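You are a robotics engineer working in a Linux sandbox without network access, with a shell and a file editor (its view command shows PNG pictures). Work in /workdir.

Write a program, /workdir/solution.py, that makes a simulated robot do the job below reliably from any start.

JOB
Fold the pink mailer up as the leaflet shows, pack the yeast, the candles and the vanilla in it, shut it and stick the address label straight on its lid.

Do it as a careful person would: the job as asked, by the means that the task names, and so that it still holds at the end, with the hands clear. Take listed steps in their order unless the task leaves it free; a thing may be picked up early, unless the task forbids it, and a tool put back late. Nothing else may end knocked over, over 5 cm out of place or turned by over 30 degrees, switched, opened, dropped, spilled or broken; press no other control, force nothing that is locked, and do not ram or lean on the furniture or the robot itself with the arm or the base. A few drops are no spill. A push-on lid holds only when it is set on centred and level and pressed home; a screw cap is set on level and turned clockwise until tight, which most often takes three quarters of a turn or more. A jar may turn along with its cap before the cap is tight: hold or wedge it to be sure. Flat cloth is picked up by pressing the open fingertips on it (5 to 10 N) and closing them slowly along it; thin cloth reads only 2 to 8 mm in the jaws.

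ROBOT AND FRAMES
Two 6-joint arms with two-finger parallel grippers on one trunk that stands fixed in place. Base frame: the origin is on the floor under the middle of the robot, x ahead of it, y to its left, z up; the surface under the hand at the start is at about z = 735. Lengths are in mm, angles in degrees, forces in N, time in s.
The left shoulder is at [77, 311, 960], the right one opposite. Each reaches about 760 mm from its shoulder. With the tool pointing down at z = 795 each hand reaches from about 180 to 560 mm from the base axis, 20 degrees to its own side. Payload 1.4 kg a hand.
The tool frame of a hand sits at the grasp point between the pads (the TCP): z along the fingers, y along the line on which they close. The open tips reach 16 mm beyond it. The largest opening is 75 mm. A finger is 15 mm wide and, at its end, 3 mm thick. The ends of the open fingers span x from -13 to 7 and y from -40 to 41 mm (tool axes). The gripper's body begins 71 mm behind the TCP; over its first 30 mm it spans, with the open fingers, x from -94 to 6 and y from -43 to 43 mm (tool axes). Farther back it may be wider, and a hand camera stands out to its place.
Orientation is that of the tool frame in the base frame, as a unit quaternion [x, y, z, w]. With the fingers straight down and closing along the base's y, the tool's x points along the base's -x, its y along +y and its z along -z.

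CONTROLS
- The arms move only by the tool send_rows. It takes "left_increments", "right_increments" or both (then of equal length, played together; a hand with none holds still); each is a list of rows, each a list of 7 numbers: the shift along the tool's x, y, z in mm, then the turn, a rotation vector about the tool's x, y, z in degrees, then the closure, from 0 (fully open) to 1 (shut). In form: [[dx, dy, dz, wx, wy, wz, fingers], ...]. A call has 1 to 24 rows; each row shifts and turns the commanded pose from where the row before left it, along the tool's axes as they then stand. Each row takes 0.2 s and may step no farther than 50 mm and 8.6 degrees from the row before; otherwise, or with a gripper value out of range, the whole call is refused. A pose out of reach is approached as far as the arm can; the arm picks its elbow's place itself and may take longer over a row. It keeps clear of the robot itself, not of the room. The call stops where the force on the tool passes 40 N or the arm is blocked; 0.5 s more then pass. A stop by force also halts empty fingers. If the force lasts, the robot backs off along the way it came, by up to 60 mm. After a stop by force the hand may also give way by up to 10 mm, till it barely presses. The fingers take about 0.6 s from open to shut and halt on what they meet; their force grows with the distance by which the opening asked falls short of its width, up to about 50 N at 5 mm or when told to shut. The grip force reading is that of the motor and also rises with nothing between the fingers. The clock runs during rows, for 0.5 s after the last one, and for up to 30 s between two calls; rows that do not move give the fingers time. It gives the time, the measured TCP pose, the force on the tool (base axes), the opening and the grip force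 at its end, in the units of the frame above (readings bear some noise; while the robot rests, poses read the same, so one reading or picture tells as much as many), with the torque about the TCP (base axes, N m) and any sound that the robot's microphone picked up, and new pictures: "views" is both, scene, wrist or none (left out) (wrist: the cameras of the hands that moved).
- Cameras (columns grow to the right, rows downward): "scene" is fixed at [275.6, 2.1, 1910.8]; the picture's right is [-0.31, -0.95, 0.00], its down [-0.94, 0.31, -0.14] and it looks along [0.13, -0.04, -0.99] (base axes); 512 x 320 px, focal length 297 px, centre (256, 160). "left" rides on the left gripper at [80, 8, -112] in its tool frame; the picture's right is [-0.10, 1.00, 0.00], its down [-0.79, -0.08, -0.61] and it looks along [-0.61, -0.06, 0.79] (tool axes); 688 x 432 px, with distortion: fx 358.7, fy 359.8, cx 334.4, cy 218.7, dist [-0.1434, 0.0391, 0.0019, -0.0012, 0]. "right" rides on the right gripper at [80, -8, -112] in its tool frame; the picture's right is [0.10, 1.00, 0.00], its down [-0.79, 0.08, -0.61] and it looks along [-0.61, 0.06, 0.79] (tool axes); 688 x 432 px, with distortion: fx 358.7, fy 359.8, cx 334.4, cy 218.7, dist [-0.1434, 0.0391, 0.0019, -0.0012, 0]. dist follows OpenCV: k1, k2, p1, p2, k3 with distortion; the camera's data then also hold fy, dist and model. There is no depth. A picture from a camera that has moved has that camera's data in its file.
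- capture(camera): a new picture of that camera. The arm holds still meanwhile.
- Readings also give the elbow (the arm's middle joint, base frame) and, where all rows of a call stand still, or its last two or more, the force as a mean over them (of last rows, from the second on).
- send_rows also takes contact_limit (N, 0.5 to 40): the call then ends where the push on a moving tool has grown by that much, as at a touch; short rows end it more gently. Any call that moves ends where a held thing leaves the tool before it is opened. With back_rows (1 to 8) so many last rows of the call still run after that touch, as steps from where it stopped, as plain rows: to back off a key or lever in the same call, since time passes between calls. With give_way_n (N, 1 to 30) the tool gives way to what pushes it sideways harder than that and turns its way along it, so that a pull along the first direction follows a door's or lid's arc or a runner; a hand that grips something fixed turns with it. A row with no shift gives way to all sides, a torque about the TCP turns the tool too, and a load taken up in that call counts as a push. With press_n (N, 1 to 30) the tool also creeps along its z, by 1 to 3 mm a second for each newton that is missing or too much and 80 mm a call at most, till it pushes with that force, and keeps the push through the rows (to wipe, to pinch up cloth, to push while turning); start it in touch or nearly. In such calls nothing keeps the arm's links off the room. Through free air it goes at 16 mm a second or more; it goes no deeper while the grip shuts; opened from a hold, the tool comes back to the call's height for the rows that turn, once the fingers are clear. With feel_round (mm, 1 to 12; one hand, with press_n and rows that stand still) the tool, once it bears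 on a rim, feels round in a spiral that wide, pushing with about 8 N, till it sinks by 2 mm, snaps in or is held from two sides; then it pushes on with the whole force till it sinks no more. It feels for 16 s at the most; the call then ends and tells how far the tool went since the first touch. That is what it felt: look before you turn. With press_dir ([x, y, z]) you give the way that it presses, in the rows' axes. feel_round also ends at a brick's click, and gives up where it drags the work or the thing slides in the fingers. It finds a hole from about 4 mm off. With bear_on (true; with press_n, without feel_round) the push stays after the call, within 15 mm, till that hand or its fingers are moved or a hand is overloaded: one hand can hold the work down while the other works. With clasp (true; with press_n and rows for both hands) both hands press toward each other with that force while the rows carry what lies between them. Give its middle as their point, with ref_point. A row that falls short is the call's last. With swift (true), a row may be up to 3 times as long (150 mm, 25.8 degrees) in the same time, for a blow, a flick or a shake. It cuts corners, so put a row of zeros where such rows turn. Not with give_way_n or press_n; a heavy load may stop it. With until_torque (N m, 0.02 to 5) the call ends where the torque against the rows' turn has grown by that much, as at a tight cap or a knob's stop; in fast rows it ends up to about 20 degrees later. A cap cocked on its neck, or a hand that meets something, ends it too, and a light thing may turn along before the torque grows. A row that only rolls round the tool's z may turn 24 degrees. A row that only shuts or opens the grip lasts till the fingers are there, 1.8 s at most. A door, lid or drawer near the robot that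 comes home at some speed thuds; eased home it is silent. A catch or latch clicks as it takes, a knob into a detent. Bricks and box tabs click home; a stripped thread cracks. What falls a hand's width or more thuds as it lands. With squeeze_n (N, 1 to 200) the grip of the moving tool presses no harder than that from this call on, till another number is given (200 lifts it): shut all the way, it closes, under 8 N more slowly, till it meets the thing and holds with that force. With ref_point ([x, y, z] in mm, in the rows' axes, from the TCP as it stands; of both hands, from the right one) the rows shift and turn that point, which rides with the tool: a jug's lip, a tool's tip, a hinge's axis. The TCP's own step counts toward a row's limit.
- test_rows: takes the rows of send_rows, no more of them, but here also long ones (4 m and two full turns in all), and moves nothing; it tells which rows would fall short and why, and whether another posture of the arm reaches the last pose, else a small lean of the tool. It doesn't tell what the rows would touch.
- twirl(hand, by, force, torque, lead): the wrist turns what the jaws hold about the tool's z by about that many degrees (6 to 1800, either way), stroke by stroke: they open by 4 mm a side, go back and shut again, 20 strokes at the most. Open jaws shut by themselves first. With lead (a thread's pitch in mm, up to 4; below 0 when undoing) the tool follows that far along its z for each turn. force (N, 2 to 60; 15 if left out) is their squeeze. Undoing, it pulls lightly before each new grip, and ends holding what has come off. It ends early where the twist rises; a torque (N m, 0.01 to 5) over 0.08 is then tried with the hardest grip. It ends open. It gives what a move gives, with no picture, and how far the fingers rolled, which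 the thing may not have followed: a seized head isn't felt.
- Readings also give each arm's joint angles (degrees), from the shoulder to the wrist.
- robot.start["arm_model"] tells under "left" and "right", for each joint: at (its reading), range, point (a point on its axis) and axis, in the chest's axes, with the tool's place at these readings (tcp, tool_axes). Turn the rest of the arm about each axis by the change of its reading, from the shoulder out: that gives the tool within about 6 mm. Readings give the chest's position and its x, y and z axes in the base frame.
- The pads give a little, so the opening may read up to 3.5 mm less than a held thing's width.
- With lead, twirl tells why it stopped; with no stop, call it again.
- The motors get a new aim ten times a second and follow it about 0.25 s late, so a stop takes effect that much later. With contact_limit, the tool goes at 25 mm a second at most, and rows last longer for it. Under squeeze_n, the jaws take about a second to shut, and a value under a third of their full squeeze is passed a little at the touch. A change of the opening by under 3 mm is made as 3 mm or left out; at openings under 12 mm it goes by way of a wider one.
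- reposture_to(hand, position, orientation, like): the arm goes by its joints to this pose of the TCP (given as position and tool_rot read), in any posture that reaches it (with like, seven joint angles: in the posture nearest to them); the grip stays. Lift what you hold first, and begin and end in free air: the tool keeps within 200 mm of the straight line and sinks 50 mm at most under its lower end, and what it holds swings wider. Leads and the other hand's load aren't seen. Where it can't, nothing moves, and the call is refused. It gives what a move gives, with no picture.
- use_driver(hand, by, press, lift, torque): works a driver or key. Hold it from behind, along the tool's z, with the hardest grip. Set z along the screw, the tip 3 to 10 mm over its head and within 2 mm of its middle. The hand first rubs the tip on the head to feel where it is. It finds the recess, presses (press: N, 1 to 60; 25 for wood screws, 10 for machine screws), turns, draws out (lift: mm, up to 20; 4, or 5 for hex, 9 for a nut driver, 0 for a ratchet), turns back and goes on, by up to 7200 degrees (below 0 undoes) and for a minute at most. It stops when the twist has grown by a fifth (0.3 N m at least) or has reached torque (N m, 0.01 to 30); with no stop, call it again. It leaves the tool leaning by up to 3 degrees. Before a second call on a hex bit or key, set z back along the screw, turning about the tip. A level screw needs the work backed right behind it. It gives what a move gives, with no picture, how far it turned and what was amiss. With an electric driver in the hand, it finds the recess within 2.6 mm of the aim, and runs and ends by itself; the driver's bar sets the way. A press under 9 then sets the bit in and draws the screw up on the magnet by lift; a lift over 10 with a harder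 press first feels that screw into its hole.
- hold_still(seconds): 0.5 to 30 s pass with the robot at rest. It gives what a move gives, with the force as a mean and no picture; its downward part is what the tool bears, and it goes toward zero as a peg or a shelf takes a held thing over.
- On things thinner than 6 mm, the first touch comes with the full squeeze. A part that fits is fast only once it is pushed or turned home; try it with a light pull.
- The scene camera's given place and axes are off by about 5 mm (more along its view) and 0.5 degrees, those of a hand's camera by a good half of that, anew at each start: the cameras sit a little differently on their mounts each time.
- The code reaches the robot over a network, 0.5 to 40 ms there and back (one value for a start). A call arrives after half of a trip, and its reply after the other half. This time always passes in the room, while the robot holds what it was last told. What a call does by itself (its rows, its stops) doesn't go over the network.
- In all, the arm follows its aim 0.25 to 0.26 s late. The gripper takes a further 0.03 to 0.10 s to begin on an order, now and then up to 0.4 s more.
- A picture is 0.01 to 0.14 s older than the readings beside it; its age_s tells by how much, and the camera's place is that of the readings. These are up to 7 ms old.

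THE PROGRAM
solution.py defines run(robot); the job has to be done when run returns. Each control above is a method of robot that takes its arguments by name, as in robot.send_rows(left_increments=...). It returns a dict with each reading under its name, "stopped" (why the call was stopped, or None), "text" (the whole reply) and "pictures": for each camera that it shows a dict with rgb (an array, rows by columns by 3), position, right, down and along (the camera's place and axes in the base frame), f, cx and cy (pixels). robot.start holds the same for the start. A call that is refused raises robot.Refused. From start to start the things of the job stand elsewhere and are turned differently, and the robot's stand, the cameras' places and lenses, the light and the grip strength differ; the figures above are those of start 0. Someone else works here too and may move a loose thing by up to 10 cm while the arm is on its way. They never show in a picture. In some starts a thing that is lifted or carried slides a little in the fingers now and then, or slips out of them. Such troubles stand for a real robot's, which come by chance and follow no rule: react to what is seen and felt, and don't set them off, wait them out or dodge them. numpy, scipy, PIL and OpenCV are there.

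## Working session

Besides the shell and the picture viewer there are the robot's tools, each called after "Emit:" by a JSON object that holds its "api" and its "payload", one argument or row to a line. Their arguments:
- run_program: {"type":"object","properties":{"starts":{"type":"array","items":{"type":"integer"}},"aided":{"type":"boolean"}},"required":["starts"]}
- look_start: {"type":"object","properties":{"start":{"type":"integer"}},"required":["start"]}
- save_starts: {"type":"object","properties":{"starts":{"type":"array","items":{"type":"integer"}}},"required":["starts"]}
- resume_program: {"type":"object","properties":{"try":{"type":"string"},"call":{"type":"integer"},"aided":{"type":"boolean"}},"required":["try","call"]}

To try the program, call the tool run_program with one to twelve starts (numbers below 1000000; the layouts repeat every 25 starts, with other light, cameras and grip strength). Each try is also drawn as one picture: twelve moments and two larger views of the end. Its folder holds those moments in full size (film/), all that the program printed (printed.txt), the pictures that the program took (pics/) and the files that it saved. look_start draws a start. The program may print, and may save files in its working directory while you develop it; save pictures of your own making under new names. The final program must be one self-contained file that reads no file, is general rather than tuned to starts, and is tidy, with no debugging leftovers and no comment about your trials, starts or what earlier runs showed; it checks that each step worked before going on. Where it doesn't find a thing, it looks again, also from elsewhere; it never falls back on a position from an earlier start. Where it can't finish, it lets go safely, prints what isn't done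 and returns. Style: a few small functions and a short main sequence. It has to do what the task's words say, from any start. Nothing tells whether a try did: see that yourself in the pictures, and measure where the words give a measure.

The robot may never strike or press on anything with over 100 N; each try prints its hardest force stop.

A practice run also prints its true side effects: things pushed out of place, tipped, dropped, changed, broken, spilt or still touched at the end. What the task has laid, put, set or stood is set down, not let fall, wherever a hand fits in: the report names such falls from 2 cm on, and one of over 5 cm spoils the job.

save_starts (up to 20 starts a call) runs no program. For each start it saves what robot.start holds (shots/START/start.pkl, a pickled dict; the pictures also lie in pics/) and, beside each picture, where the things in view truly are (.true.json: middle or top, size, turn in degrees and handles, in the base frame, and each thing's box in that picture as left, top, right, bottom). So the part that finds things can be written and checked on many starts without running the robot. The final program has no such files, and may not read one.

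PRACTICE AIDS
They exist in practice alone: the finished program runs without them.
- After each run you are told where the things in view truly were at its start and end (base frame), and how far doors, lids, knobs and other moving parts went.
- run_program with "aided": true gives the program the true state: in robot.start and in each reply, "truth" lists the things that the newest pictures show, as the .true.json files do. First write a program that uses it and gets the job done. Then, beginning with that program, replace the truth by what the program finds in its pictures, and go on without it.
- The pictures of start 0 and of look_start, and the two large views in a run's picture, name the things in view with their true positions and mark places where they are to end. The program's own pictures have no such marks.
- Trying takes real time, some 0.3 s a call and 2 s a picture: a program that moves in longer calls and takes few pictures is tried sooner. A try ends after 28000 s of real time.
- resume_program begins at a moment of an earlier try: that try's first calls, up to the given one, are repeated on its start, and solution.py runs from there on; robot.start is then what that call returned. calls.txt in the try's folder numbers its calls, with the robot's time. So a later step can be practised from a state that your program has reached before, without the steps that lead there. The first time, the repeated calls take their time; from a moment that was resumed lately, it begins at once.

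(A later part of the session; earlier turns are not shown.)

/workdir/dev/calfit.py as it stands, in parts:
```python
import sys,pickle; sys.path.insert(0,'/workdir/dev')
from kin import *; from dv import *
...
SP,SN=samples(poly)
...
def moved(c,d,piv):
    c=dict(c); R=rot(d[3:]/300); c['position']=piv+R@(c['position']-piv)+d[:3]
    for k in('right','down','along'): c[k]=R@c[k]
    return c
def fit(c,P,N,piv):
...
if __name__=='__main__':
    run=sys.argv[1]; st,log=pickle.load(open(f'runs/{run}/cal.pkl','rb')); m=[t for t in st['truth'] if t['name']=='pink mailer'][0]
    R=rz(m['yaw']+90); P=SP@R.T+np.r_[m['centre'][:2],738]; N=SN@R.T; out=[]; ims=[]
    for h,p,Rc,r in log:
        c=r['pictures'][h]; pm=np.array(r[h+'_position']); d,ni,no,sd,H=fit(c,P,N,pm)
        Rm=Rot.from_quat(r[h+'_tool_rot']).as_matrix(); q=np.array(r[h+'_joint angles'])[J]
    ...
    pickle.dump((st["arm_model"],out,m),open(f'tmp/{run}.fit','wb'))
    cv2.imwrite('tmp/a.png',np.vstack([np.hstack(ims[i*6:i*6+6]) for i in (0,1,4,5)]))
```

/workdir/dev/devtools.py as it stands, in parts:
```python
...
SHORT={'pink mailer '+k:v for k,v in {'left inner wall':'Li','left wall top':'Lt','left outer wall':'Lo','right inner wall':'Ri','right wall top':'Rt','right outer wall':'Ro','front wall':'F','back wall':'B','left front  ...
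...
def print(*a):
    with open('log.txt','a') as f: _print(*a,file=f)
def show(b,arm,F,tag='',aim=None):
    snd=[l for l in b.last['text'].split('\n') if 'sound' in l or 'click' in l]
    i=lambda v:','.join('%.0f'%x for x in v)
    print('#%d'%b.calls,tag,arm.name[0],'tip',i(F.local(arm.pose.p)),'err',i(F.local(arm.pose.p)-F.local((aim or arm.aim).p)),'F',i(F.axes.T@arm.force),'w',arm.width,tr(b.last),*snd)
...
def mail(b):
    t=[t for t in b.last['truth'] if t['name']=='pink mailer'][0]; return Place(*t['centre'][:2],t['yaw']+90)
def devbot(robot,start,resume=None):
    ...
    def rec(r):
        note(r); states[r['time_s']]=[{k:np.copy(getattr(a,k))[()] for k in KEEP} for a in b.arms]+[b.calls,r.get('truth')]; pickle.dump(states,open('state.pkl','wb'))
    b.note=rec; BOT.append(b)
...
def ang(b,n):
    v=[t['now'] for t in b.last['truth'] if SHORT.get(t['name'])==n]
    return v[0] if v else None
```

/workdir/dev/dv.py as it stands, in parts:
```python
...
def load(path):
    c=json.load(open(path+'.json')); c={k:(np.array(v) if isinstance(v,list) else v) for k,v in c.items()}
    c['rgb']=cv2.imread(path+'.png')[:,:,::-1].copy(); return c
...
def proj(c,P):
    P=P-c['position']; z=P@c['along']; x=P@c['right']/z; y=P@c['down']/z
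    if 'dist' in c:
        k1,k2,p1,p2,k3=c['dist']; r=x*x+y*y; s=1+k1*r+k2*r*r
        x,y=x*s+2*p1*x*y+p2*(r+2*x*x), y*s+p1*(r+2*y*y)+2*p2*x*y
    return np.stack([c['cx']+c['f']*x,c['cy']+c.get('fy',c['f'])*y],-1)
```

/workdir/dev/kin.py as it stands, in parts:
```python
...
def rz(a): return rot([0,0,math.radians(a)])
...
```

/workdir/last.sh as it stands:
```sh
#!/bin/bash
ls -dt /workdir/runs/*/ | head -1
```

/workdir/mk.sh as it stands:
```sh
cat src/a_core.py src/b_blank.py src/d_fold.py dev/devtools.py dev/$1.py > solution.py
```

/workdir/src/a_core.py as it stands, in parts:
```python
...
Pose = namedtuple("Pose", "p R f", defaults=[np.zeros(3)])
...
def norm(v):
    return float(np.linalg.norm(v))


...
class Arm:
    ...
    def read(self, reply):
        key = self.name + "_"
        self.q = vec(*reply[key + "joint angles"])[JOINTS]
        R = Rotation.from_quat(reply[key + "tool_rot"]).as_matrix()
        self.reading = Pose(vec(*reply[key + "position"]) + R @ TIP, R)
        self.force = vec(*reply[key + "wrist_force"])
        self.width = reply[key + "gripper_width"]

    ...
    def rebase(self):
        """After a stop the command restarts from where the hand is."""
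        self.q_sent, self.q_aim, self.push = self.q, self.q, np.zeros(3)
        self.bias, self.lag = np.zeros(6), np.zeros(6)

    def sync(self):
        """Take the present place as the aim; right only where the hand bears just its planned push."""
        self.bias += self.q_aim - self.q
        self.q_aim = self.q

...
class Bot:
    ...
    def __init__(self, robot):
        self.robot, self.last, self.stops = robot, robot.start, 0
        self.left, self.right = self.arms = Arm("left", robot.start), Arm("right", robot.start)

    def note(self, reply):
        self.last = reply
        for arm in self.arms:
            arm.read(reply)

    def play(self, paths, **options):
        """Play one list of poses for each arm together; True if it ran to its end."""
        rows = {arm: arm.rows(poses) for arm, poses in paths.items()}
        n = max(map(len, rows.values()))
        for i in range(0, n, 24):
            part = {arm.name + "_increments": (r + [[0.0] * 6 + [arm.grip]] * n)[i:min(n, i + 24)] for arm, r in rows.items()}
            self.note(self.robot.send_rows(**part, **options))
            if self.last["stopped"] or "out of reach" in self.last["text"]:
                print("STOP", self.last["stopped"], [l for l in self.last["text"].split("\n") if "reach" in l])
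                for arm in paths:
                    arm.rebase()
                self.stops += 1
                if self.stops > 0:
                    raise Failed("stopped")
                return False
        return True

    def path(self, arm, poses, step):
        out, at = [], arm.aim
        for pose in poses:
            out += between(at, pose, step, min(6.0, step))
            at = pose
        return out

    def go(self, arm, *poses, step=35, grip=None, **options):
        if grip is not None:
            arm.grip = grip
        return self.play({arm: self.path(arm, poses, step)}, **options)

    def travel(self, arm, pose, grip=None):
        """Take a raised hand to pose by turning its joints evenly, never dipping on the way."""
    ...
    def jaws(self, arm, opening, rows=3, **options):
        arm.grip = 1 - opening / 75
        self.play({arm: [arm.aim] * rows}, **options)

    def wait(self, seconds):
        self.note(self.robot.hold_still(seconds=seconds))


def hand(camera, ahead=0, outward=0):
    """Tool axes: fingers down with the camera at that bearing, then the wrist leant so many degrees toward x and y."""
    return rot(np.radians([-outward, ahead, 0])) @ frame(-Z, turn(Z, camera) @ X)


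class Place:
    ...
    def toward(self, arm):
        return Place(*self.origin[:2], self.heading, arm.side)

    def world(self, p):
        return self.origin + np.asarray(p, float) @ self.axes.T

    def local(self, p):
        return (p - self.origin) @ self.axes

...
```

```bash
cd /workdir && cat > tmp/slot.py <<'EOF'
import sys; sys.path.insert(0,'/workdir/dev')
from calfit import *
st,log=pickle.load(open('runs/005_start17/cal.pkl','rb')); m=[t for t in st['truth'] if t['name']=='pink mailer'][0]
R=rz(m['yaw']+90); O=np.r_[m['centre'][:2],738]; P=SP@R.T+O; N=SN@R.T
res=[]
for i,(h,p,Rc,r) in enumerate(log):
    c=r['pictures'][h]; pm=np.array(r[h+'_position'])
    best=[]
    for s in(1,-1):
        T=O+R@[0,s*91,0]; V=T-c['position']; uv=proj(c,T)
        if V@c['along']>0.8*np.linalg.norm(V) and 60<uv[0]<620 and 40<uv[1]<330: res.append((np.linalg.norm(V),i,s))
res.sort(); print(res[:8]); ims=[]
for _,i,s in res[:4]:
    h,p,Rc,r=log[i]; c=r['pictures'][h]; pm=np.array(r[h+'_position']); d,ni,no,sd,H=fit(c,P,N,pm); cc=moved(c,d,pm)
    xs=np.arange(-70,70,1/6); ys=np.arange(75,112,1/6); G=np.stack([*np.meshgrid(xs,ys*s),0*np.meshgrid(xs,ys)[0]],-1)@R.T+O
    uv=proj(cc,G).astype('f4'); im=cv2.remap(c['rgb'][:,:,::-1].copy(),uv[...,0],uv[...,1],cv2.INTER_CUBIC)
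    for y in(80,85,90,95,100,105): cv2.line(im,(0,(y-75)*6),(30,(y-75)*6),(255,0,0),1); cv2.putText(im,str(y),(32,(y-75)*6+4),0,.4,(255,0,0))
    ims.append(im); print(ni,no,(cc['position']-O)@R)
cv2.imwrite('tmp/a.png',np.vstack(ims))
EOF
python3 tmp/slot.py
```

```text
[(np.float64(175.7469881721077), 16, 1), (np.float64(206.69074986704996), 1, 1), (np.float64(228.26265731760148), 38, -1), (np.float64(230.5662059690222), 31, -1), (np.float64(230.9187713936276), 10, -1), (np.float64(231.69312357078553), 18, 1), (np.float64(236.58511887525975), 43, 1), (np.float64(238.7989813330162), 17, 1)]
118 119 [-98.1  61.6 135.3]
132 135 [-95.3 182.4 154.1]
134 157 [ -72.5 -159.9  201.2]
87 91 [  8.2  27.1 192.2]
```

View /workdir/tmp/a.png

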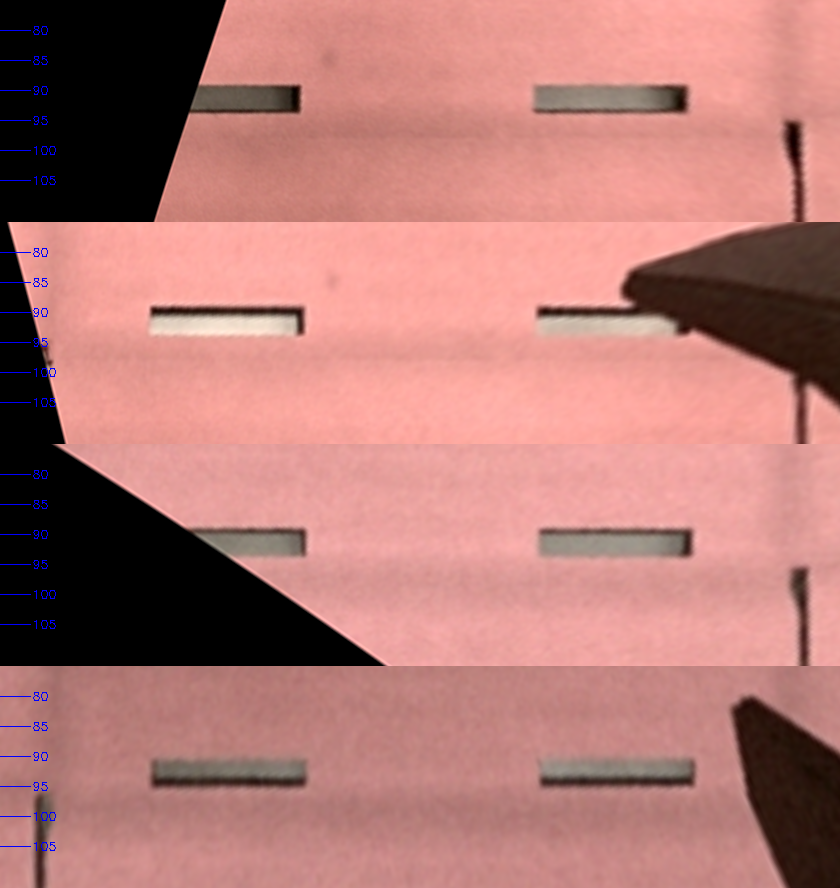

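```bash
cd /workdir && cat > dev/e15.py <<'EOF'
def run(robot):
    b=devbot(robot,17,resume='041_start17'); L,R=b.arms
    M=mail(b)
    def st(): print([ (SHORT.get(t['name']),t['now']) for t in b.last['truth'] if SHORT.get(t['name'],'')[:1] in('L','B','F')])
    p,Q,f=R.aim
    for dz in(3,6,10):
        b.go(R,Pose(p+dz*Z+dz*X*.5,Q,f*.3),step=3); b.wait(1); show(b,R,M,'anchor up %d'%dz); st()
    p,Q,f=L.aim
    b.go(L,Pose(p,Q,f*.4)); show(b,L,M,'unload'); st()
    b.go(L,Pose(p,Q,f)); show(b,L,M,'load'); st()
    b.wait(2); show(b,L,M,'load'); st()
EOF
sh mk.sh e15
```

```text
(no output)
```

Emit:
{"api": "resume_program", "payload": {
  "try": "041_start17",
  "call": 222,
  "aided": true
}}

```text
start 17: the program ran to its end; ended at 433 s after 9 calls; force stops 0; side effects: mo box right back ear is still touched; mo box left inner is still touched; mo box left roll is still touched; picture: runs/044_start17/film.png
truly, at the start (base frame, mm): pink mailer middle [386.0, -38.0, 736.0], turned -91.0 degrees; yeast middle [507.0, 184.0, 745.0], turned 140.0 degrees; pink mailer inside top [390.0, -38.0, 738.0], turned -91.0 degrees; candles middle [479.0, 285.0, 744.0], turned 82.0 degrees; vanilla middle [474.0, 392.0, 744.0], turned 102.0 degrees; address label middle [432.0, -404.0, 810.0], turned -98.0 degrees; pink mailer left inner wall middle [389.0, 170.0, 736.0], turned to 0.0 degrees (shut 90.0, open 0.0); pink mailer left wall top middle [388.0, 133.0, 736.0], turned to 0.0 degrees (shut 90.0, open 0.0); pink mailer left outer wall middle [388.0, 95.0, 736.0], turned to 0.0 degrees (shut 90.0, open 0.0); pink mailer left front ear middle [293.0, 86.0, 736.0], turned to -0.0 degrees (shut 90.0, open 0.0); pink mailer left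 back ear middle [482.0, 83.0, 736.0], turned to 0.0 degrees (shut 90.0, open 0.0); label feeder middle [472.0, -409.0, 772.0], turned -98.0 degrees; pink mailer left lid wing middle [578.0, 72.0, 736.0], turned to 0.0 degrees (shut 90.0, open 0.0); pink mailer front wall middle [290.0, -37.0, 736.0], turned to 0.0 degrees (shut 90.0, open 0.0); pink mailer back wall middle [482.0, -40.0, 736.0], turned to -0.0 degrees (shut 90.0, open 0.0); pink mailer right inner wall middle [383.0, -246.0, 736.0], turned to 0.0 degrees (shut 90.0, open 0.0)
truly, at the end (base frame, mm): pink mailer middle [423.0, -31.0, 737.0], turned -89.0 degrees; yeast middle [511.0, 185.0, 745.0], turned 140.0 degrees; pink mailer inside top [427.0, -31.0, 739.0], turned -89.0 degrees; candles middle [479.0, 285.0, 744.0], turned 82.0 degrees; vanilla middle [474.0, 392.0, 744.0], turned 102.0 degrees; address label middle [432.0, -404.0, 810.0], turned -98.0 degrees; pink mailer left outer wall middle [422.0, 68.0, 771.0], turned to 89.9 degrees (shut 90.0, open 0.0); pink mailer left inner wall middle [422.0, 61.0, 774.0], turned to 109.7 degrees (shut 90.0, open 0.0); pink mailer right back ear middle [458.0, -128.0, 771.0], turned to 84.9 degrees (shut 90.0, open 0.0); pink mailer left wall top middle [422.0, 64.0, 807.0], turned to 69.3 degrees (shut 90.0, open 0.0); pink mailer left front ear middle [386.0, 64.0, 771.0], turned to 89.6 degrees (shut 90.0, open 0.0); pink mailer right outer wall middle [425.0, -164.0, 738.0], turned to 0.3 degrees (shut 90.0, open 0.0); pink mailer right front ear middle [355.0, -153.0, 771.0], turned to -13.4 degrees (shut 90.0, open 0.0); pink mailer right wall top middle [425.0, -202.0, 739.0], turned to 0.2 degrees (shut 90.0, open 0.0); pink mailer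 right lid wing middle [488.0, -142.0, 867.0], turned to -0.0 degrees (shut 90.0, open 0.0); pink mailer back wall middle [485.0, -30.0, 772.0], turned to 89.5 degrees (shut 90.0, open 0.0)
truly, parts that move: pink mailer left inner wall turns from 90 (shut) to 0 (open) degrees: 0 at the start, 0 to 119.2 on the way, 109.7 at the end; pink mailer left wall top turns from 90 (shut) to 0 (open) degrees: 0 at the start, 0 to 69.3 on the way, 69.3 at the end; pink mailer left outer wall turns from 90 (shut) to 0 (open) degrees: 0 at the start, 0 to 90.4 on the way, 89.9 at the end; pink mailer left front ear turns from 90 (shut) to 0 (open) degrees: -0 at the start, -0 to 89.9 on the way, 89.6 at the end; pink mailer left back ear turns from 90 (shut) to 0 (open) degrees: 0 at the start, 0 to 0 on the way, 0 at the end; pink mailer left lid wing turns from 90 (shut) to 0 (open) degrees: 0 at the start, -1.7 to 0 on the way, -1.7 at the end; pink mailer front wall turns from 90 (shut) to 0 (open) degrees: 0 at the start, 0 to 0 on the way, 0 at the end; pink mailer back wall turns from 90 (shut) to 0 (open) degrees: -0 at the start, -0 to 91.3 on the way, 89.5 at the end
```

```bash
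cd /workdir && cat $(./last.sh)/log.txt
```

```text
resume 418.0 418.0
#223 anchor up 3 r tip 14,-99,31 err -7,-3,-10 F 0,0,0 w 2.3 M424,-31,737 y2 t0 B=91 Li=110 Lo=90 Lt=69 Ri=21 eLF=90 eRF=-13
[('Lo', 89.9), ('Li', 109.7), ('Lt', 69.3), ('B', 91.2)]
#225 anchor up 6 r tip 13,-101,31 err -10,-4,-12 F 1,1,1 w 2.3 M424,-31,737 y1 t0 B=90 Li=110 Lo=90 Lt=69 Ri=21 eLF=90 eRF=-13
[('Lo', 89.9), ('Li', 109.7), ('Lt', 69.3), ('B', 90.1)]
#227 anchor up 10 r tip 13,-101,32 err -12,-5,-15 F 0,0,0 w 2.3 M423,-31,737 y1 t1 B=90 Li=110 Lo=90 Lt=69 Ri=21 eLF=90 eRF=-13
[('Lo', 89.9), ('Li', 109.7), ('Lt', 69.3), ('B', 89.7)]
#228 unload l tip 24,93,23 err -1,-1,8 F -3,1,19 w 10.6 M423,-31,737 y1 t0 B=90 Li=110 Lo=90 Lt=69 Ri=21 eLF=90 eRF=-13
[('Lo', 89.9), ('Li', 109.8), ('Lt', 69.2), ('B', 89.6)]
#229 load l tip 20,93,16 err -5,-2,2 F -1,-1,34 w 10.4 M423,-31,737 y1 t0 B=90 Li=110 Lo=90 Lt=69 Ri=21 eLF=90 eRF=-13
[('Lo', 89.9), ('Li', 109.7), ('Lt', 69.3), ('B', 89.6)]
#230 load l tip 20,93,16 err -5,-2,1 F -0,-0,35 w 10.4 M423,-31,737 y1 t0 B=90 Li=110 Lo=90 Lt=69 Ri=21 eLF=90 eRF=-13
[('Lo', 89.9), ('Li', 109.7), ('Lt', 69.3), ('B', 89.5)]
```

```bash
cd /workdir && cat > dev/e15.py <<'EOF'
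def run(robot):
    b=devbot(robot,17,resume='041_start17'); L,R=b.arms
    M=mail(b); S=M.toward(R)
    def st(): print([ (SHORT.get(t['name']),t['now'],t['axis']) if 'ear' in t['name'] else (SHORT.get(t['name']),t['now']) for t in b.last['truth'] if SHORT.get(t['name'],'')[:1] in('L','B','F') or SHORT.get(t['name'],'')[:2]=='eL'])
    p,Q,f=R.aim
    R.bias*=0; b.go(R,Pose(p,Q)); b.jaws(R,25,squeeze_n=200); st()
    b.go(R,Pose(p-50*Q[:,2],Q),Pose(p-110*Q[:,2],Q)); st()
    T=hand(90,-10,30)
    b.travel(R,S((-95,70,130),T),grip=1); b.go(R,S((-85,70,58),T)); b.go(R,S((-70,70,58),T),step=4); R.sync(); st()
    pl,Ql,fl=L.aim
    for x,fx in((-65,1),(-64,2),(-63,3),(-62,4)):
        b.go(R,S((x,70,58),T,(fx,0,0)),step=3); show(b,R,M,'push'); st()
    b.go(L,Pose(pl,Ql,fl*.3)); show(b,L,M,'unload'); st()
    b.go(L,Pose(pl,Ql,fl)); show(b,L,M,'load'); st()
    b.wait(2); show(b,L,M,'load'); st()
EOF
sh mk.sh e15; python3 dev/dry.py 041_start17 221
```

```text
dry ok, t=437 calls 234
```

Emit:
{"api": "resume_program", "payload": {
  "try": "041_start17",
  "call": 222,
  "aided": true
}}

```text
start 17: the program ran to its end; ended at 439 s after 13 calls; force stops 0; side effects: mo box front is still touched; mo box left side is still touched; mo box left inner is still touched; mo box left roll is still touched; picture: runs/045_start17/film.png
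truly, at the start (base frame, mm): pink mailer middle [386.0, -38.0, 736.0], turned -91.0 degrees; yeast middle [507.0, 184.0, 745.0], turned 140.0 degrees; pink mailer inside top [390.0, -38.0, 738.0], turned -91.0 degrees; candles middle [479.0, 285.0, 744.0], turned 82.0 degrees; vanilla middle [474.0, 392.0, 744.0], turned 102.0 degrees; address label middle [432.0, -404.0, 810.0], turned -98.0 degrees; pink mailer left inner wall middle [389.0, 170.0, 736.0], turned to 0.0 degrees (shut 90.0, open 0.0); pink mailer left wall top middle [388.0, 133.0, 736.0], turned to 0.0 degrees (shut 90.0, open 0.0); pink mailer left outer wall middle [388.0, 95.0, 736.0], turned to 0.0 degrees (shut 90.0, open 0.0); pink mailer left front ear middle [293.0, 86.0, 736.0], turned to -0.0 degrees (shut 90.0, open 0.0); pink mailer left back ear middle [482.0, 83.0, 736.0], turned to 0.0 degrees (shut 90.0, open 0.0); label feeder middle [472.0, -409.0, 772.0], turned -98.0 degrees; pink mailer left lid wing middle [578.0, 72.0, 736.0], turned to 0.0 degrees (shut 90.0, open 0.0); pink mailer front wall middle [290.0, -37.0, 736.0], turned to 0.0 degrees (shut 90.0, open 0.0); pink mailer back wall middle [482.0, -40.0, 736.0], turned to -0.0 degrees (shut 90.0, open 0.0); pink mailer right inner wall middle [383.0, -246.0, 736.0], turned to 0.0 degrees (shut 90.0, open 0.0)
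truly, at the end (base frame, mm): pink mailer middle [430.0, -27.0, 739.0], turned -86.0 degrees; yeast middle [511.0, 185.0, 745.0], turned 140.0 degrees; pink mailer inside top [434.0, -27.0, 740.0], turned -86.0 degrees; candles middle [479.0, 285.0, 744.0], turned 82.0 degrees; vanilla middle [474.0, 392.0, 744.0], turned 102.0 degrees; address label middle [432.0, -404.0, 810.0], turned -98.0 degrees; pink mailer left outer wall middle [423.0, 71.0, 771.0], turned to 89.9 degrees (shut 90.0, open 0.0); pink mailer left inner wall middle [424.0, 65.0, 774.0], turned to 109.7 degrees (shut 90.0, open 0.0); pink mailer left back ear middle [456.0, 70.0, 769.0], turned to 89.6 degrees (shut 90.0, open 0.0); pink mailer left wall top middle [423.0, 69.0, 807.0], turned to 69.3 degrees (shut 90.0, open 0.0); pink mailer left front ear middle [390.0, 66.0, 769.0], turned to 89.6 degrees (shut 90.0, open 0.0); pink mailer right front ear middle [371.0, -153.0, 775.0], turned to -13.4 degrees (shut 90.0, open 0.0); pink mailer front wall middle [369.0, -31.0, 773.0], turned to 91.1 degrees (shut 90.0, open 0.0); pink mailer back wall middle [491.0, -22.0, 774.0], turned to 91.2 degrees (shut 90.0, open 0.0); pink mailer right back ear middle [470.0, -121.0, 774.0], turned to 86.5 degrees (shut 90.0, open 0.0); pink mailer right outer wall middle [439.0, -160.0, 743.0], turned to 0.3 degrees (shut 90.0, open 0.0)
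truly, parts that move: pink mailer left inner wall turns from 90 (shut) to 0 (open) degrees: 0 at the start, 0 to 119.2 on the way, 109.7 at the end; pink mailer left wall top turns from 90 (shut) to 0 (open) degrees: 0 at the start, 0 to 69.3 on the way, 69.3 at the end; pink mailer left outer wall turns from 90 (shut) to 0 (open) degrees: 0 at the start, 0 to 90.4 on the way, 89.9 at the end; pink mailer left front ear turns from 90 (shut) to 0 (open) degrees: -0 at the start, -0 to 89.9 on the way, 89.6 at the end; pink mailer left back ear turns from 90 (shut) to 0 (open) degrees: 0 at the start, 0 to 89.6 on the way, 89.6 at the end; pink mailer left lid wing turns from 90 (shut) to 0 (open) degrees: 0 at the start, -1.7 to 0 on the way, -1.4 at the end; pink mailer front wall turns from 90 (shut) to 0 (open) degrees: 0 at the start, 0 to 91.1 on the way, 91.1 at the end; pink mailer back wall turns from 90 (shut) to 0 (open) degrees: -0 at the start, -0 to 91.3 on the way, 91.2 at the end
```

```bash
cd /workdir && cat $(./last.sh)/log.txt
```

```text
resume 418.0 418.0
[('Lo', 89.9), ('Li', 109.7), ('Lt', 69.3), ('eLF', 89.6, [0.05, 0.0, -1.0]), ('B', 91.2)]
[('Lo', 89.9), ('Li', 109.7), ('Lt', 69.3), ('eLF', 89.6, [0.05, 0.0, -1.0]), ('B', 91.2), ('F', 87.0)]
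[('Lo', 89.9), ('Li', 109.7), ('Lt', 69.3), ('eLF', 89.6, [0.05, 0.0, -1.0]), ('F', 87.0), ('B', 91.2)]
#228 push r tip -70,-70,58 err -5,-0,-0 F -4,-1,2 w 0.0 M424,-31,737 y1 t0 B=91 F=88 Li=110 Lo=90 Lt=69 eLF=90 eRF=-13
[('Lo', 89.9), ('Li', 109.7), ('Lt', 69.3), ('eLF', 89.6, [0.03, 0.0, -1.0]), ('F', 88.0), ('B', 91.2)]
#229 push r tip -69,-71,58 err -5,-0,-0 F -4,-1,2 w 0.0 M424,-31,737 y1 t0 B=91 F=89 Li=110 Lo=90 Lt=69 eLF=90 eRF=-13
[('Lo', 89.9), ('Li', 109.7), ('Lt', 69.3), ('eLF', 89.6, [0.01, 0.0, -1.0]), ('F', 89.2), ('B', 91.2)]
#230 push r tip -67,-71,57 err -4,-1,-1 F -7,0,-0 w 0.0 M424,-31,737 y1 t0 B=91 F=91 Li=110 Lo=90 Lt=69 eLF=90 eRF=-13
[('Lo', 89.9), ('Li', 109.7), ('Lt', 69.3), ('eLF', 89.6, [-0.01, 0.0, -1.0]), ('F', 90.9), ('B', 91.2)]
#231 push r tip -66,-71,57 err -4,-1,-1 F -6,-1,1 w 0.0 M425,-30,737 y2 t0 B=91 F=91 Li=110 Lo=90 Lt=69 eLF=90 eRF=-13
[('Lo', 89.9), ('Li', 109.7), ('Lt', 69.3), ('eLF', 89.6, [-0.02, 0.0, -1.0]), ('F', 91.1), ('B', 91.2)]
#232 unload l tip 26,98,23 err 0,4,8 F -0,1,12 w 10.6 M429,-28,739 y4 t1 B=91 F=91 Li=110 Lo=90 Lt=69 eLF=90 eRF=-13
[('Lo', 89.9), ('Li', 109.8), ('Lt', 69.2), ('eLF', 89.6, [-0.02, -0.03, -1.0]), ('F', 91.1), ('B', 91.2)]
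#233 load l tip 23,97,17 err -3,3,2 F -1,-0,37 w 10.8 M430,-28,739 y4 t1 B=91 F=91 Li=110 Lo=90 Lt=69 eLF=90 eRF=-13
[('Lo', 89.9), ('Li', 109.7), ('Lt', 69.2), ('eLF', 89.6, [-0.02, -0.03, -1.0]), ('F', 91.1), ('B', 91.2)]
#234 load l tip 23,98,17 err -3,3,2 F 0,-1,36 w 10.8 M430,-27,739 y4 t1 B=91 F=91 Li=110 Lo=90 Lt=69 eLF=90 eRF=-13
[('Lo', 89.9), ('Li', 109.7), ('Lt', 69.3), ('eLF', 89.6, [-0.02, -0.03, -1.0]), ('F', 91.1), ('B', 91.2)]
```

```bash
cd /workdir && python3 - <<'EOF'
import re
s=open('src/a_core.py').read()
s=s.replace("""                if self.stops > 0:
                    raise""","""                if self.stops > self.allowed:
                    raise""").replace("self.robot, self.last, self.stops = robot, robot.start, 0","self.robot, self.last, self.stops, self.allowed = robot, robot.start, 0, 0")
open('src/a_core.py','w').write(s)
s=open('dev/devtools.py').read()
s=s.replace("        note(r); states","        note(r)\n        for l in r['text'].split('\\n'):\n            if l and not l.startswith(('left_','right_','time_s','chest','truth')): print('   TEXT',l[:200])\n        states")
open('dev/devtools.py','w').write(s)
EOF
cat > dev/e15.py <<'EOF'
def run(robot):
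    b=devbot(robot,17,resume='041_start17'); L,R=b.arms; b.allowed=9
    M=mail(b); S=M.toward(R)
    def st(): print([ (SHORT.get(t['name']),t['now']) for t in b.last['truth'] if SHORT.get(t['name'],'')[:1] in('L','B','F')])
    pl,Ql,fl=L.aim
    for k in(1.15,1.3):
        ok=b.go(L,Pose(pl,Ql,fl*k)); show(b,L,M,'load'); st()
        if not ok: break
    b.play({L:[Pose(pl,Ql,fl*2.3)]*3}); show(b,L,M,'blow'); st()
    b.wait(1); show(b,L,M,'load'); st()
    p,Q,_=L.pose; L.rebase(); b.go(L,Pose(p+15*Z,Q)); show(b,L,M,'up'); st()
EOF
sh mk.sh e15; python3 dev/dry.py 041_start17 221
```

```text
dry ok, t=423 calls 226
```

Emit:
{"api": "resume_program", "payload": {
  "try": "041_start17",
  "call": 222,
  "aided": true
}}

```text
start 17: the program ran to its end; ended at 424 s after 5 calls; force stops 1, the hardest at 45 N; side effects: mo box right back ear is still touched; mo box left side is still touched; mo box left inner is still touched; picture: runs/046_start17/film.png
truly, at the start (base frame, mm): pink mailer middle [386.0, -38.0, 736.0], turned -91.0 degrees; yeast middle [507.0, 184.0, 745.0], turned 140.0 degrees; pink mailer inside top [390.0, -38.0, 738.0], turned -91.0 degrees; candles middle [479.0, 285.0, 744.0], turned 82.0 degrees; vanilla middle [474.0, 392.0, 744.0], turned 102.0 degrees; address label middle [432.0, -404.0, 810.0], turned -98.0 degrees; pink mailer left inner wall middle [389.0, 170.0, 736.0], turned to 0.0 degrees (shut 90.0, open 0.0); pink mailer left wall top middle [388.0, 133.0, 736.0], turned to 0.0 degrees (shut 90.0, open 0.0); pink mailer left outer wall middle [388.0, 95.0, 736.0], turned to 0.0 degrees (shut 90.0, open 0.0); pink mailer left front ear middle [293.0, 86.0, 736.0], turned to -0.0 degrees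 (shut 90.0, open 0.0); pink mailer left back ear middle [482.0, 83.0, 736.0], turned to 0.0 degrees (shut 90.0, open 0.0); label feeder middle [472.0, -409.0, 772.0], turned -98.0 degrees; pink mailer left lid wing middle [578.0, 72.0, 736.0], turned to 0.0 degrees (shut 90.0, open 0.0); pink mailer front wall middle [290.0, -37.0, 736.0], turned to 0.0 degrees (shut 90.0, open 0.0); pink mailer back wall middle [482.0, -40.0, 736.0], turned to -0.0 degrees (shut 90.0, open 0.0); pink mailer right inner wall middle [383.0, -246.0, 736.0], turned to 0.0 degrees (shut 90.0, open 0.0)
truly, at the end (base frame, mm): pink mailer middle [399.0, -11.0, 738.0], turned -79.0 degrees; yeast middle [511.0, 185.0, 745.0], turned 140.0 degrees; pink mailer inside top [403.0, -11.0, 739.0], turned -79.0 degrees; candles middle [479.0, 285.0, 744.0], turned 82.0 degrees; vanilla middle [474.0, 392.0, 744.0], turned 102.0 degrees; address label middle [432.0, -404.0, 810.0], turned -98.0 degrees; pink mailer left outer wall middle [379.0, 84.0, 773.0], turned to 90.2 degrees (shut 90.0, open 0.0); pink mailer left inner wall middle [380.0, 78.0, 777.0], turned to 115.4 degrees (shut 90.0, open 0.0); pink mailer left front ear middle [345.0, 74.0, 773.0], turned to 89.8 degrees (shut 90.0, open 0.0); pink mailer left wall top middle [380.0, 81.0, 809.0], turned to 64.4 degrees (shut 90.0, open 0.0); pink mailer right outer wall middle [425.0, -142.0, 737.0], turned to 0.6 degrees (shut 90.0, open 0.0); pink mailer right front ear middle [355.0, -145.0, 769.0], turned to -13.4 degrees (shut 90.0, open 0.0); pink mailer right wall top middle [433.0, -179.0, 737.0], turned to 0.2 degrees (shut 90.0, open 0.0); pink mailer right lid wing middle [481.0, -111.0, 866.0], turned to -0.0 degrees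 (shut 90.0, open 0.0); pink mailer back wall middle [458.0, 0.0, 772.0], turned to 91.1 degrees (shut 90.0, open 0.0); pink mailer right inner wall middle [440.0, -213.0, 749.0], turned to 20.7 degrees (shut 90.0, open 0.0)
truly, parts that move: pink mailer left inner wall turns from 90 (shut) to 0 (open) degrees: 0 at the start, 0 to 119.2 on the way, 115.4 at the end; pink mailer left wall top turns from 90 (shut) to 0 (open) degrees: 0 at the start, 0 to 69.3 on the way, 64.4 at the end; pink mailer left outer wall turns from 90 (shut) to 0 (open) degrees: 0 at the start, 0 to 90.4 on the way, 90.2 at the end; pink mailer left front ear turns from 90 (shut) to 0 (open) degrees: -0 at the start, -0 to 89.9 on the way, 89.8 at the end; pink mailer left back ear turns from 90 (shut) to 0 (open) degrees: 0 at the start, 0 to 0 on the way, 0 at the end; pink mailer left lid wing turns from 90 (shut) to 0 (open) degrees: 0 at the start, -1.7 to 0 on the way, -1.5 at the end; pink mailer front wall turns from 90 (shut) to 0 (open) degrees: 0 at the start, 0 to 0 on the way, 0 at the end; pink mailer back wall turns from 90 (shut) to 0 (open) degrees: -0 at the start, -0 to 91.3 on the way, 91.1 at the end
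```

```bash
cd /workdir && cat $(./last.sh)/log.txt
```

```text
resume 418.0 418.0
   TEXT left joints allow a turn about the tool's z of: [160.0, -90.0]
#222 load l tip 21,92,17 err -4,-2,2 F -1,-3,39 w 10.4 M425,-31,736 y2 t0 B=91 Li=110 Lo=90 Lt=69 Ri=21 eLF=90 eRF=-13
[('Lo', 89.9), ('Li', 109.7), ('Lt', 69.3), ('B', 91.2)]
   TEXT left joints allow a turn about the tool's z of: [150.0, -80.0]
   TEXT stops so far: 1, the hardest at 45 N
   TEXT stopped in row 2 (left hand): the force on the tool passed its limit at 45 N (the readings are from after the stop); the commanded pose is now the measured one
STOP stopped in row 2 (left hand): the force on the tool passed its limit at 45 N (the readings are from after the stop); the commanded pose is now the measured one []
#223 load l tip 24,94,22 err -0,1,0 F -0,2,5 w 10.6 M429,-31,738 y2 t1 B=91 Li=114 Lo=90 Lt=64 eLF=90 eRF=-13
[('Lo', 90.1), ('Li', 114.5), ('Lt', 64.2), ('B', 91.1)]
   TEXT left hand out of reach, approached as far as the arm can: row 4 (row 4: the arm would meet the robot's body; short by 9.0 mm and 2.0 degrees)
   TEXT left joints allow a turn about the tool's z of: [160.0, -80.0]
   TEXT stops so far: 1, the hardest at 45 N
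STOP None ["left hand out of reach, approached as far as the arm can: row 4 (row 4: the arm would meet the robot's body; short by 9.0 mm and 2.0 degrees)"]
#224 blow l tip -36,113,7 err -0,-0,0 F 8,-8,6 w 12.1 M403,-17,736 y10 t0 B=91 Li=115 Lo=90 Lt=65 Ri=21 eLF=90 eRF=-13
[('Lo', 90.2), ('Li', 115.1), ('Lt', 64.8), ('B', 91.1)]
   TEXT stops so far: 1, the hardest at 45 N
#225 load l tip -36,113,7 err -0,0,0 F 7,-8,7 w 12.1 M403,-17,736 y10 t0 B=91 Li=115 Lo=90 Lt=65 Ri=21 eLF=90 eRF=-13
[('Lo', 90.2), ('Li', 115.1), ('Lt', 64.8), ('B', 91.1)]
   TEXT left joints allow a turn about the tool's z of: [160.0, -80.0]
   TEXT stops so far: 1, the hardest at 45 N
#226 up l tip -41,117,11 err -5,4,-11 F 7,-8,-1 w 12.2 M399,-11,738 y11 t1 B=91 Li=115 Lo=90 Lt=64 Ri=21 eLF=90 eRF=-13
[('Lo', 90.2), ('Li', 115.4), ('Lt', 64.4), ('B', 91.1)]
```

```bash
cd /workdir && ls tmp pics | head -70; ls runs | head -12; ls runs/002*/pics runs/001*/pics runs/003*/pics 2>/dev/null | grep png | head -60
```

```text
pics:

tmp:
005_start1.fit
005_start17.fit
a.png
all.png
avg.npy
b.png
d_fold_try.py
dry
handview.py
outline.py
r1.py
r2.py
r3.py
r4.py
r5.py
ref.npy
s0.png
sc0.png
sc1.png
slot.py
t1.py
tab.py
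tips.py
tips2.py
top.py
002_start1
004_start17
005_start1
005_start17
006_start17
007_start17
007_start3
008_start17
009_start17
010_start17
011_start17
012_start17
000_left.png
000_right.png
000_scene.png
```

```bash
cd /workdir && python3 -c "
import cv2,numpy as np
im=cv2.imread('runs/041_start17/pics/276_left.png')[::-1,::-1]
c=im[10:130,280:420].astype('f4'); c=np.clip((c/255)**.55*300,0,255).astype('u1')
cv2.imwrite('tmp/a.png',cv2.resize(c,None,fx=6,fy=6,interpolation=cv2.INTER_CUBIC))
"; ls runs/004_start17/pics runs/006_start17/pics runs/007_start17/pics| grep png | tr '\n' ' '
```

```text
000_left.png 000_right.png 000_scene.png 007_left.png 009_left.png 011_left.png 015_right.png 017_right.png 019_right.png 021_right.png 024_right.png 026_right.png 028_right.png 000_left.png 000_right.png 000_scene.png 029_right.png 036_scene.png 037_scene.png 038_scene.png 039_scene.png 040_scene.png 041_scene.png 042_right.png 042_scene.png 045_scene.png 000_left.png 000_right.png 000_scene.png 
```

View /workdir/tmp/a.png

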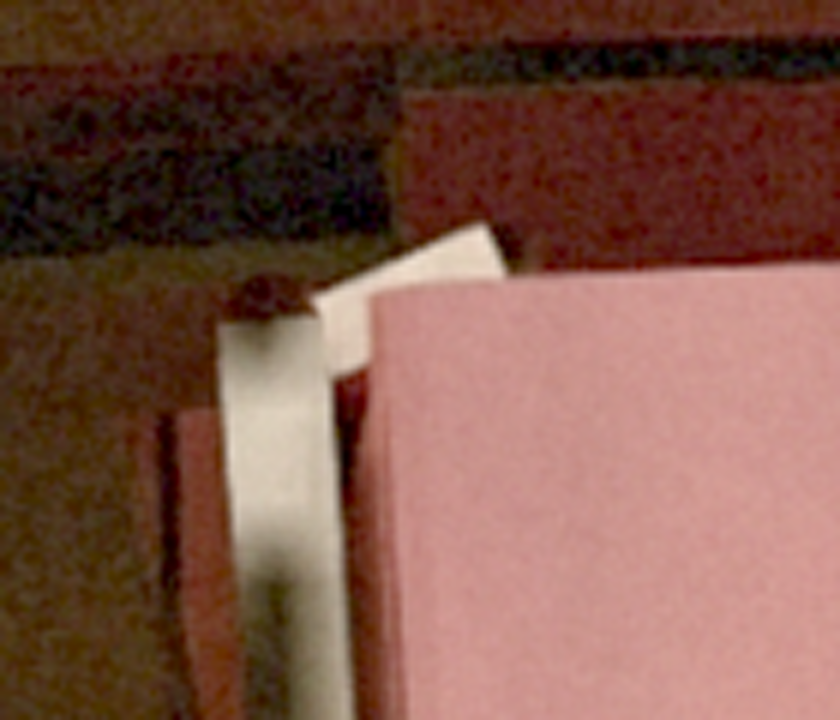

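```bash
cd /workdir && sed -i "s/('left_','right_','time_s','chest','truth')/('left','right','time_s','chest','truth','stops so')/" dev/devtools.py && cat > dev/e15.py <<'EOF'
def run(robot):
    b=devbot(robot,17,resume='042_start17'); L,R=b.arms; b.allowed=0
    M=mail(b)
    def st():
        a,t,i=[ang(b,k) for k in('Lo','Lt','Li')]
        if None in(a,t,i): return print('?',a,t,i)
        r=np.radians(np.cumsum([a,t,i])); y=98.5+np.cos(r)@[69,7,70]; z=1.5+np.sin(r)@[69,7,70]
        print('    ',a,t,i,'tab y %.2f z %.2f low corner %.2f'%(y,z,z-1.5*abs(np.cos(r[2]))))
    pl,Ql,_=L.aim; p=M.local(pl); print(p); st()
    def P(w,f): return Pose(M.world([p[0],100-w/2,p[2]]),Ql,-f*Z)
    b.go(L,P(30,0)); st()
    for f in(8,14,20): b.go(L,P(30,f)); show(b,L,M,'press'); st()
    for w in(26,22,18,14,11):
        b.go(L,P(w,20),P(w,20),P(w,20),grip=1-w/75); show(b,L,M,'jaws'); st()
    b.jaws(L,0,rows=8,squeeze_n=5); show(b,L,M,'jaws'); st()
    b.jaws(L,0,rows=4,squeeze_n=25); show(b,L,M,'jaws'); st()
EOF
sh mk.sh e15; python3 dev/dry.py 042_start17 232
```

```text
dry ok, t=449 calls 243
```

Emit:
{"api": "resume_program", "payload": {
  "try": "042_start17",
  "call": 233,
  "aided": true
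}}

```text
start 17: the program crashed; ended at 445 s after 8 calls; force stops 0; side effects: mo box right back ear is still touched; mo box left side is still touched; mo box left inner is still touched; mo box left roll is still touched; picture: runs/047_start17/film.png
truly, at the start (base frame, mm): pink mailer middle [386.0, -38.0, 736.0], turned -91.0 degrees; yeast middle [507.0, 184.0, 745.0], turned 140.0 degrees; pink mailer inside top [390.0, -38.0, 738.0], turned -91.0 degrees; candles middle [479.0, 285.0, 744.0], turned 82.0 degrees; vanilla middle [474.0, 392.0, 744.0], turned 102.0 degrees; address label middle [432.0, -404.0, 810.0], turned -98.0 degrees; pink mailer left inner wall middle [389.0, 170.0, 736.0], turned to 0.0 degrees (shut 90.0, open 0.0); pink mailer left wall top middle [388.0, 133.0, 736.0], turned to 0.0 degrees (shut 90.0, open 0.0); pink mailer left outer wall middle [388.0, 95.0, 736.0], turned to 0.0 degrees (shut 90.0, open 0.0); pink mailer left front ear middle [293.0, 86.0, 736.0], turned to -0.0 degrees (shut 90.0, open 0.0); pink mailer left back ear middle [482.0, 83.0, 736.0], turned to 0.0 degrees (shut 90.0, open 0.0); label feeder middle [472.0, -409.0, 772.0], turned -98.0 degrees; pink mailer left lid wing middle [578.0, 72.0, 736.0], turned to 0.0 degrees (shut 90.0, open 0.0); pink mailer front wall middle [290.0, -37.0, 736.0], turned to 0.0 degrees (shut 90.0, open 0.0); pink mailer back wall middle [482.0, -40.0, 736.0], turned to -0.0 degrees (shut 90.0, open 0.0); pink mailer right inner wall middle [383.0, -246.0, 736.0], turned to 0.0 degrees (shut 90.0, open 0.0)
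truly, at the end (base frame, mm): pink mailer middle [431.0, -32.0, 739.0], turned -88.0 degrees; yeast middle [511.0, 185.0, 745.0], turned 140.0 degrees; pink mailer inside top [435.0, -32.0, 740.0], turned -88.0 degrees; candles middle [479.0, 285.0, 744.0], turned 82.0 degrees; vanilla middle [474.0, 392.0, 744.0], turned 102.0 degrees; address label middle [432.0, -404.0, 810.0], turned -98.0 degrees; pink mailer left outer wall middle [426.0, 66.0, 773.0], turned to 89.9 degrees (shut 90.0, open 0.0); pink mailer left inner wall middle [426.0, 57.0, 777.0], turned to 111.8 degrees (shut 90.0, open 0.0); pink mailer left wall top middle [425.0, 63.0, 809.0], turned to 62.9 degrees (shut 90.0, open 0.0); pink mailer right outer wall middle [435.0, -165.0, 739.0], turned to 0.3 degrees (shut 90.0, open 0.0); pink mailer left front ear middle [391.0, 62.0, 772.0], turned to 89.6 degrees (shut 90.0, open 0.0); pink mailer right front ear middle [364.0, -156.0, 770.0], turned to -13.4 degrees (shut 90.0, open 0.0); pink mailer right wall top middle [436.0, -203.0, 739.0], turned to 0.2 degrees (shut 90.0, open 0.0); pink mailer back wall middle [490.0, -30.0, 775.0], turned to 90.8 degrees (shut 90.0, open 0.0); pink mailer left lid wing middle [484.0, 83.0, 870.0], turned to -1.5 degrees (shut 90.0, open 0.0); pink mailer right lid wing middle [491.0, -143.0, 870.0], turned to -0.0 degrees (shut 90.0, open 0.0)
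truly, parts that move: pink mailer left inner wall turns from 90 (shut) to 0 (open) degrees: 0 at the start, 0 to 111.8 on the way, 111.8 at the end; pink mailer left wall top turns from 90 (shut) to 0 (open) degrees: 0 at the start, 0 to 73 on the way, 62.9 at the end; pink mailer left outer wall turns from 90 (shut) to 0 (open) degrees: 0 at the start, 0 to 89.9 on the way, 89.9 at the end; pink mailer left front ear turns from 90 (shut) to 0 (open) degrees: -0 at the start, -0 to 89.6 on the way, 89.6 at the end; pink mailer left back ear turns from 90 (shut) to 0 (open) degrees: 0 at the start, 0 to 0 on the way, 0 at the end; pink mailer left lid wing turns from 90 (shut) to 0 (open) degrees: 0 at the start, -1.5 to 0 on the way, -1.5 at the end; pink mailer front wall turns from 90 (shut) to 0 (open) degrees: 0 at the start, 0 to 0 on the way, 0 at the end; pink mailer back wall turns from 90 (shut) to 0 (open) degrees: -0 at the start, -0 to 91.3 on the way, 90.8 at the end
Traceback (most recent call last):
  File "solution.py", line 550, in run
    b.go(L,P(w,20),P(w,20),P(w,20),grip=1-w/75); show(b,L,M,'jaws'); st()
    ~~~~^^^^^^^^^^^^^^^^^^^^^^^^^^^^^^^^^^^^^^^
  File "solution.py", line 220, in go
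    return self.play({arm: self.path(arm, poses, step)}, **options)
           ~~~~~~~~~^^^^^^^^^^^^^^^^^^^^^^^^^^^^^^^^^^^^^^^^^^^^^^^
  File "solution.py", line 206, in play
    raise Failed("stopped")
<run_path>.Failed: stopped
```

```bash
cd /workdir && cat $(./last.sh)/log.txt
```

```text
resume 435.9 435.9
[25.3 94.7 15. ]
     89.2 55.4 106.0 tab y 70.51 z 8.52 low corner 8.02
     89.2 55.8 103.2 tab y 67.73 z 9.51 low corner 8.96
#234 press l tip 34,83,26 err 9,-2,11 F 1,1,14 w 30.1 M425,-31,736 y2 t0 B=91 Li=102 Lo=89 Lt=57 eLF=90 eRF=-13
     89.2 56.8 102.4 tab y 67.89 z 9.32 low corner 8.77
#235 press l tip 33,81,25 err 8,-4,10 F 4,0,18 w 29.9 M425,-31,736 y2 t0 B=91 Li=97 Lo=89 Lt=63 eLF=89 eRF=-13
     88.9 63.2 96.6 tab y 68.21 z 8.54 low corner 8.00
#236 press l tip 32,82,23 err 6,-3,8 F 5,-1,23 w 29.9 M425,-31,736 y2 t0 B=91 Li=92 Lo=89 Lt=68 eLF=89 eRF=-13
     88.6 68.2 92.2 tab y 68.67 z 7.89 low corner 7.35
#237 jaws l tip 33,86,24 err 8,-1,9 F 3,-3,20 w 24.7 M425,-31,736 y2 t0 B=91 Li=95 Lo=89 Lt=70 eLF=89 eRF=-13
     88.9 70.0 94.9 tab y 73.76 z 5.79 low corner 5.37
#238 jaws l tip 33,88,24 err 8,-1,9 F 2,-5,20 w 20.5 M425,-31,736 y2 t0 B=91 Li=97 Lo=89 Lt=72 eLF=90 eRF=-13
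     89.2 71.5 97.1 tab y 78.06 z 4.39 low corner 4.07
#239 jaws l tip 33,90,24 err 8,-1,9 F 3,-4,20 w 17.5 M425,-31,736 y2 t0 B=91 Li=99 Lo=89 Lt=73 eLF=90 eRF=-13
     89.4 73.0 98.8 tab y 81.84 z 3.44 low corner 3.21
   TEXT stopped in row 3 (left hand): the held thing left the tool; the commanded pose is now the measured one
STOP stopped in row 3 (left hand): the held thing left the tool; the commanded pose is now the measured one []
```

```bash
cd /workdir && sed -e 's/\[0,s\*91,0\]/[0,s*240,0]/' -e 's/np.arange(75,112,1\/6)/np.arange(225,255,1\/6)/' -e 's/(80,85,90,95,100,105)/(230,235,240,245,250)/' -e 's/(y-75)/(y-225)/g' -e 's/res\[:4\]/res[:3]/' tmp/slot.py > tmp/slot2.py && python3 tmp/slot2.py
```

```text
[(np.float64(266.62075779631), 18, 1), (np.float64(311.68322674620913), 25, -1), (np.float64(311.80870981469036), 27, -1), (np.float64(325.0739159476357), 8, 1), (np.float64(327.56082700111676), 19, 1), (np.float64(330.9130753630716), 37, -1), (np.float64(333.2450228870461), 31, -1), (np.float64(336.1902536452563), 33, -1)]
86 99 [-28.7 105.8 217.6]
134 138 [-42.9 -82.7 261.4]
142 150 [-144.5  -37.1  184.7]
```

View /workdir/tmp/a.png

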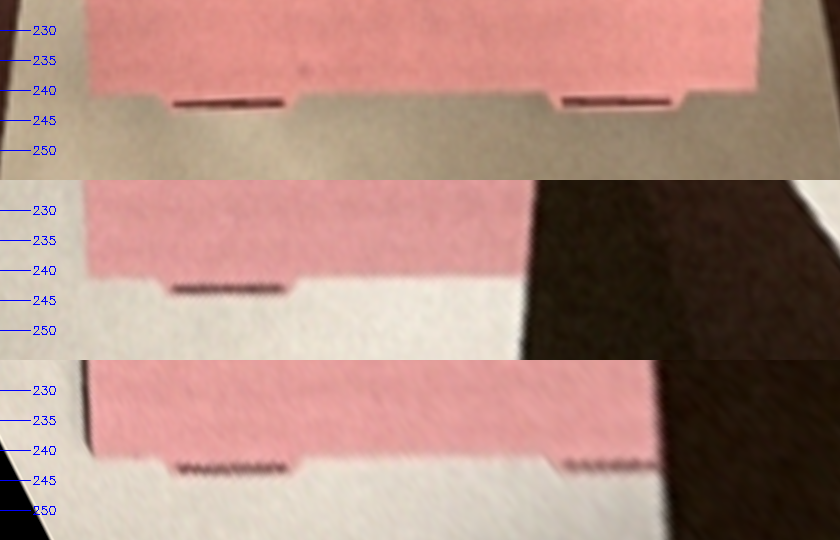

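```bash
cd /workdir && cat > dev/e15.py <<'EOF'
def run(robot):
    b=devbot(robot,17,resume='047_start17'); L,R=b.arms; b.allowed=0
    M=mail(b)
    def st(tag):
        a,t,i=[ang(b,k) for k in('Lo','Lt','Li')]
        if None in(a,t,i): return print('?',a,t,i)
        r=np.radians(np.cumsum([a,t,i])); y=98.5+np.cos(r)@[69,7,68.5]; z=np.sin(r)@[69,7,68.5]
        m=[t for t in b.last['truth'] if t['name']=='pink mailer'][0]
        print(tag,'w',L.width,'g',b.last['left_grasp_force'],'F',L.force,a,t,i,'bead y %.2f z %.2f'%(y,z),m['centre'],m['tilt'])
    st('start')
    for s in(2,3,4,5,6,7,9,12,16,22):
        for k in range(2 if s<5 else 1):
            b.jaws(L,0,rows=3,squeeze_n=s); st('sq %d'%s)
    b.jaws(L,12,rows=3,squeeze_n=200); st('open')
    for k in range(4): b.jaws(L,0,rows=1,squeeze_n=1); st('sq 1')
EOF
sh mk.sh e15; tail -4 runs/047_start17/calls.txt;  python3 dev/dry.py 047_start17 239
```

```text
238 441.6 s send_rows
239 442.7 s send_rows
240 443.9 s send_rows
241 445.5 s send_rowsTraceback (most recent call last):
  File "/workdir/dev/dry.py", line 25, in <module>
    G['run'](f); print('dry ok, t=%.0f calls %d'%(f.t,G['BOT'][0].calls))
    ~~~~~~~~^^^
  File "solution.py", line 546, in run
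    st('start')
    ~~^^^^^^^^^
  File "solution.py", line 545, in st
    print(tag,'w',L.width,'g',b.last['left_grasp_force'],'F',L.force,a,t,i,'bead y %.2f z %.2f'%(y,z),m['centre'],m['tilt'])
                              ~~~~~~^^^^^^^^^^^^^^^^^^^^
KeyError: 'left_grasp_force'
```

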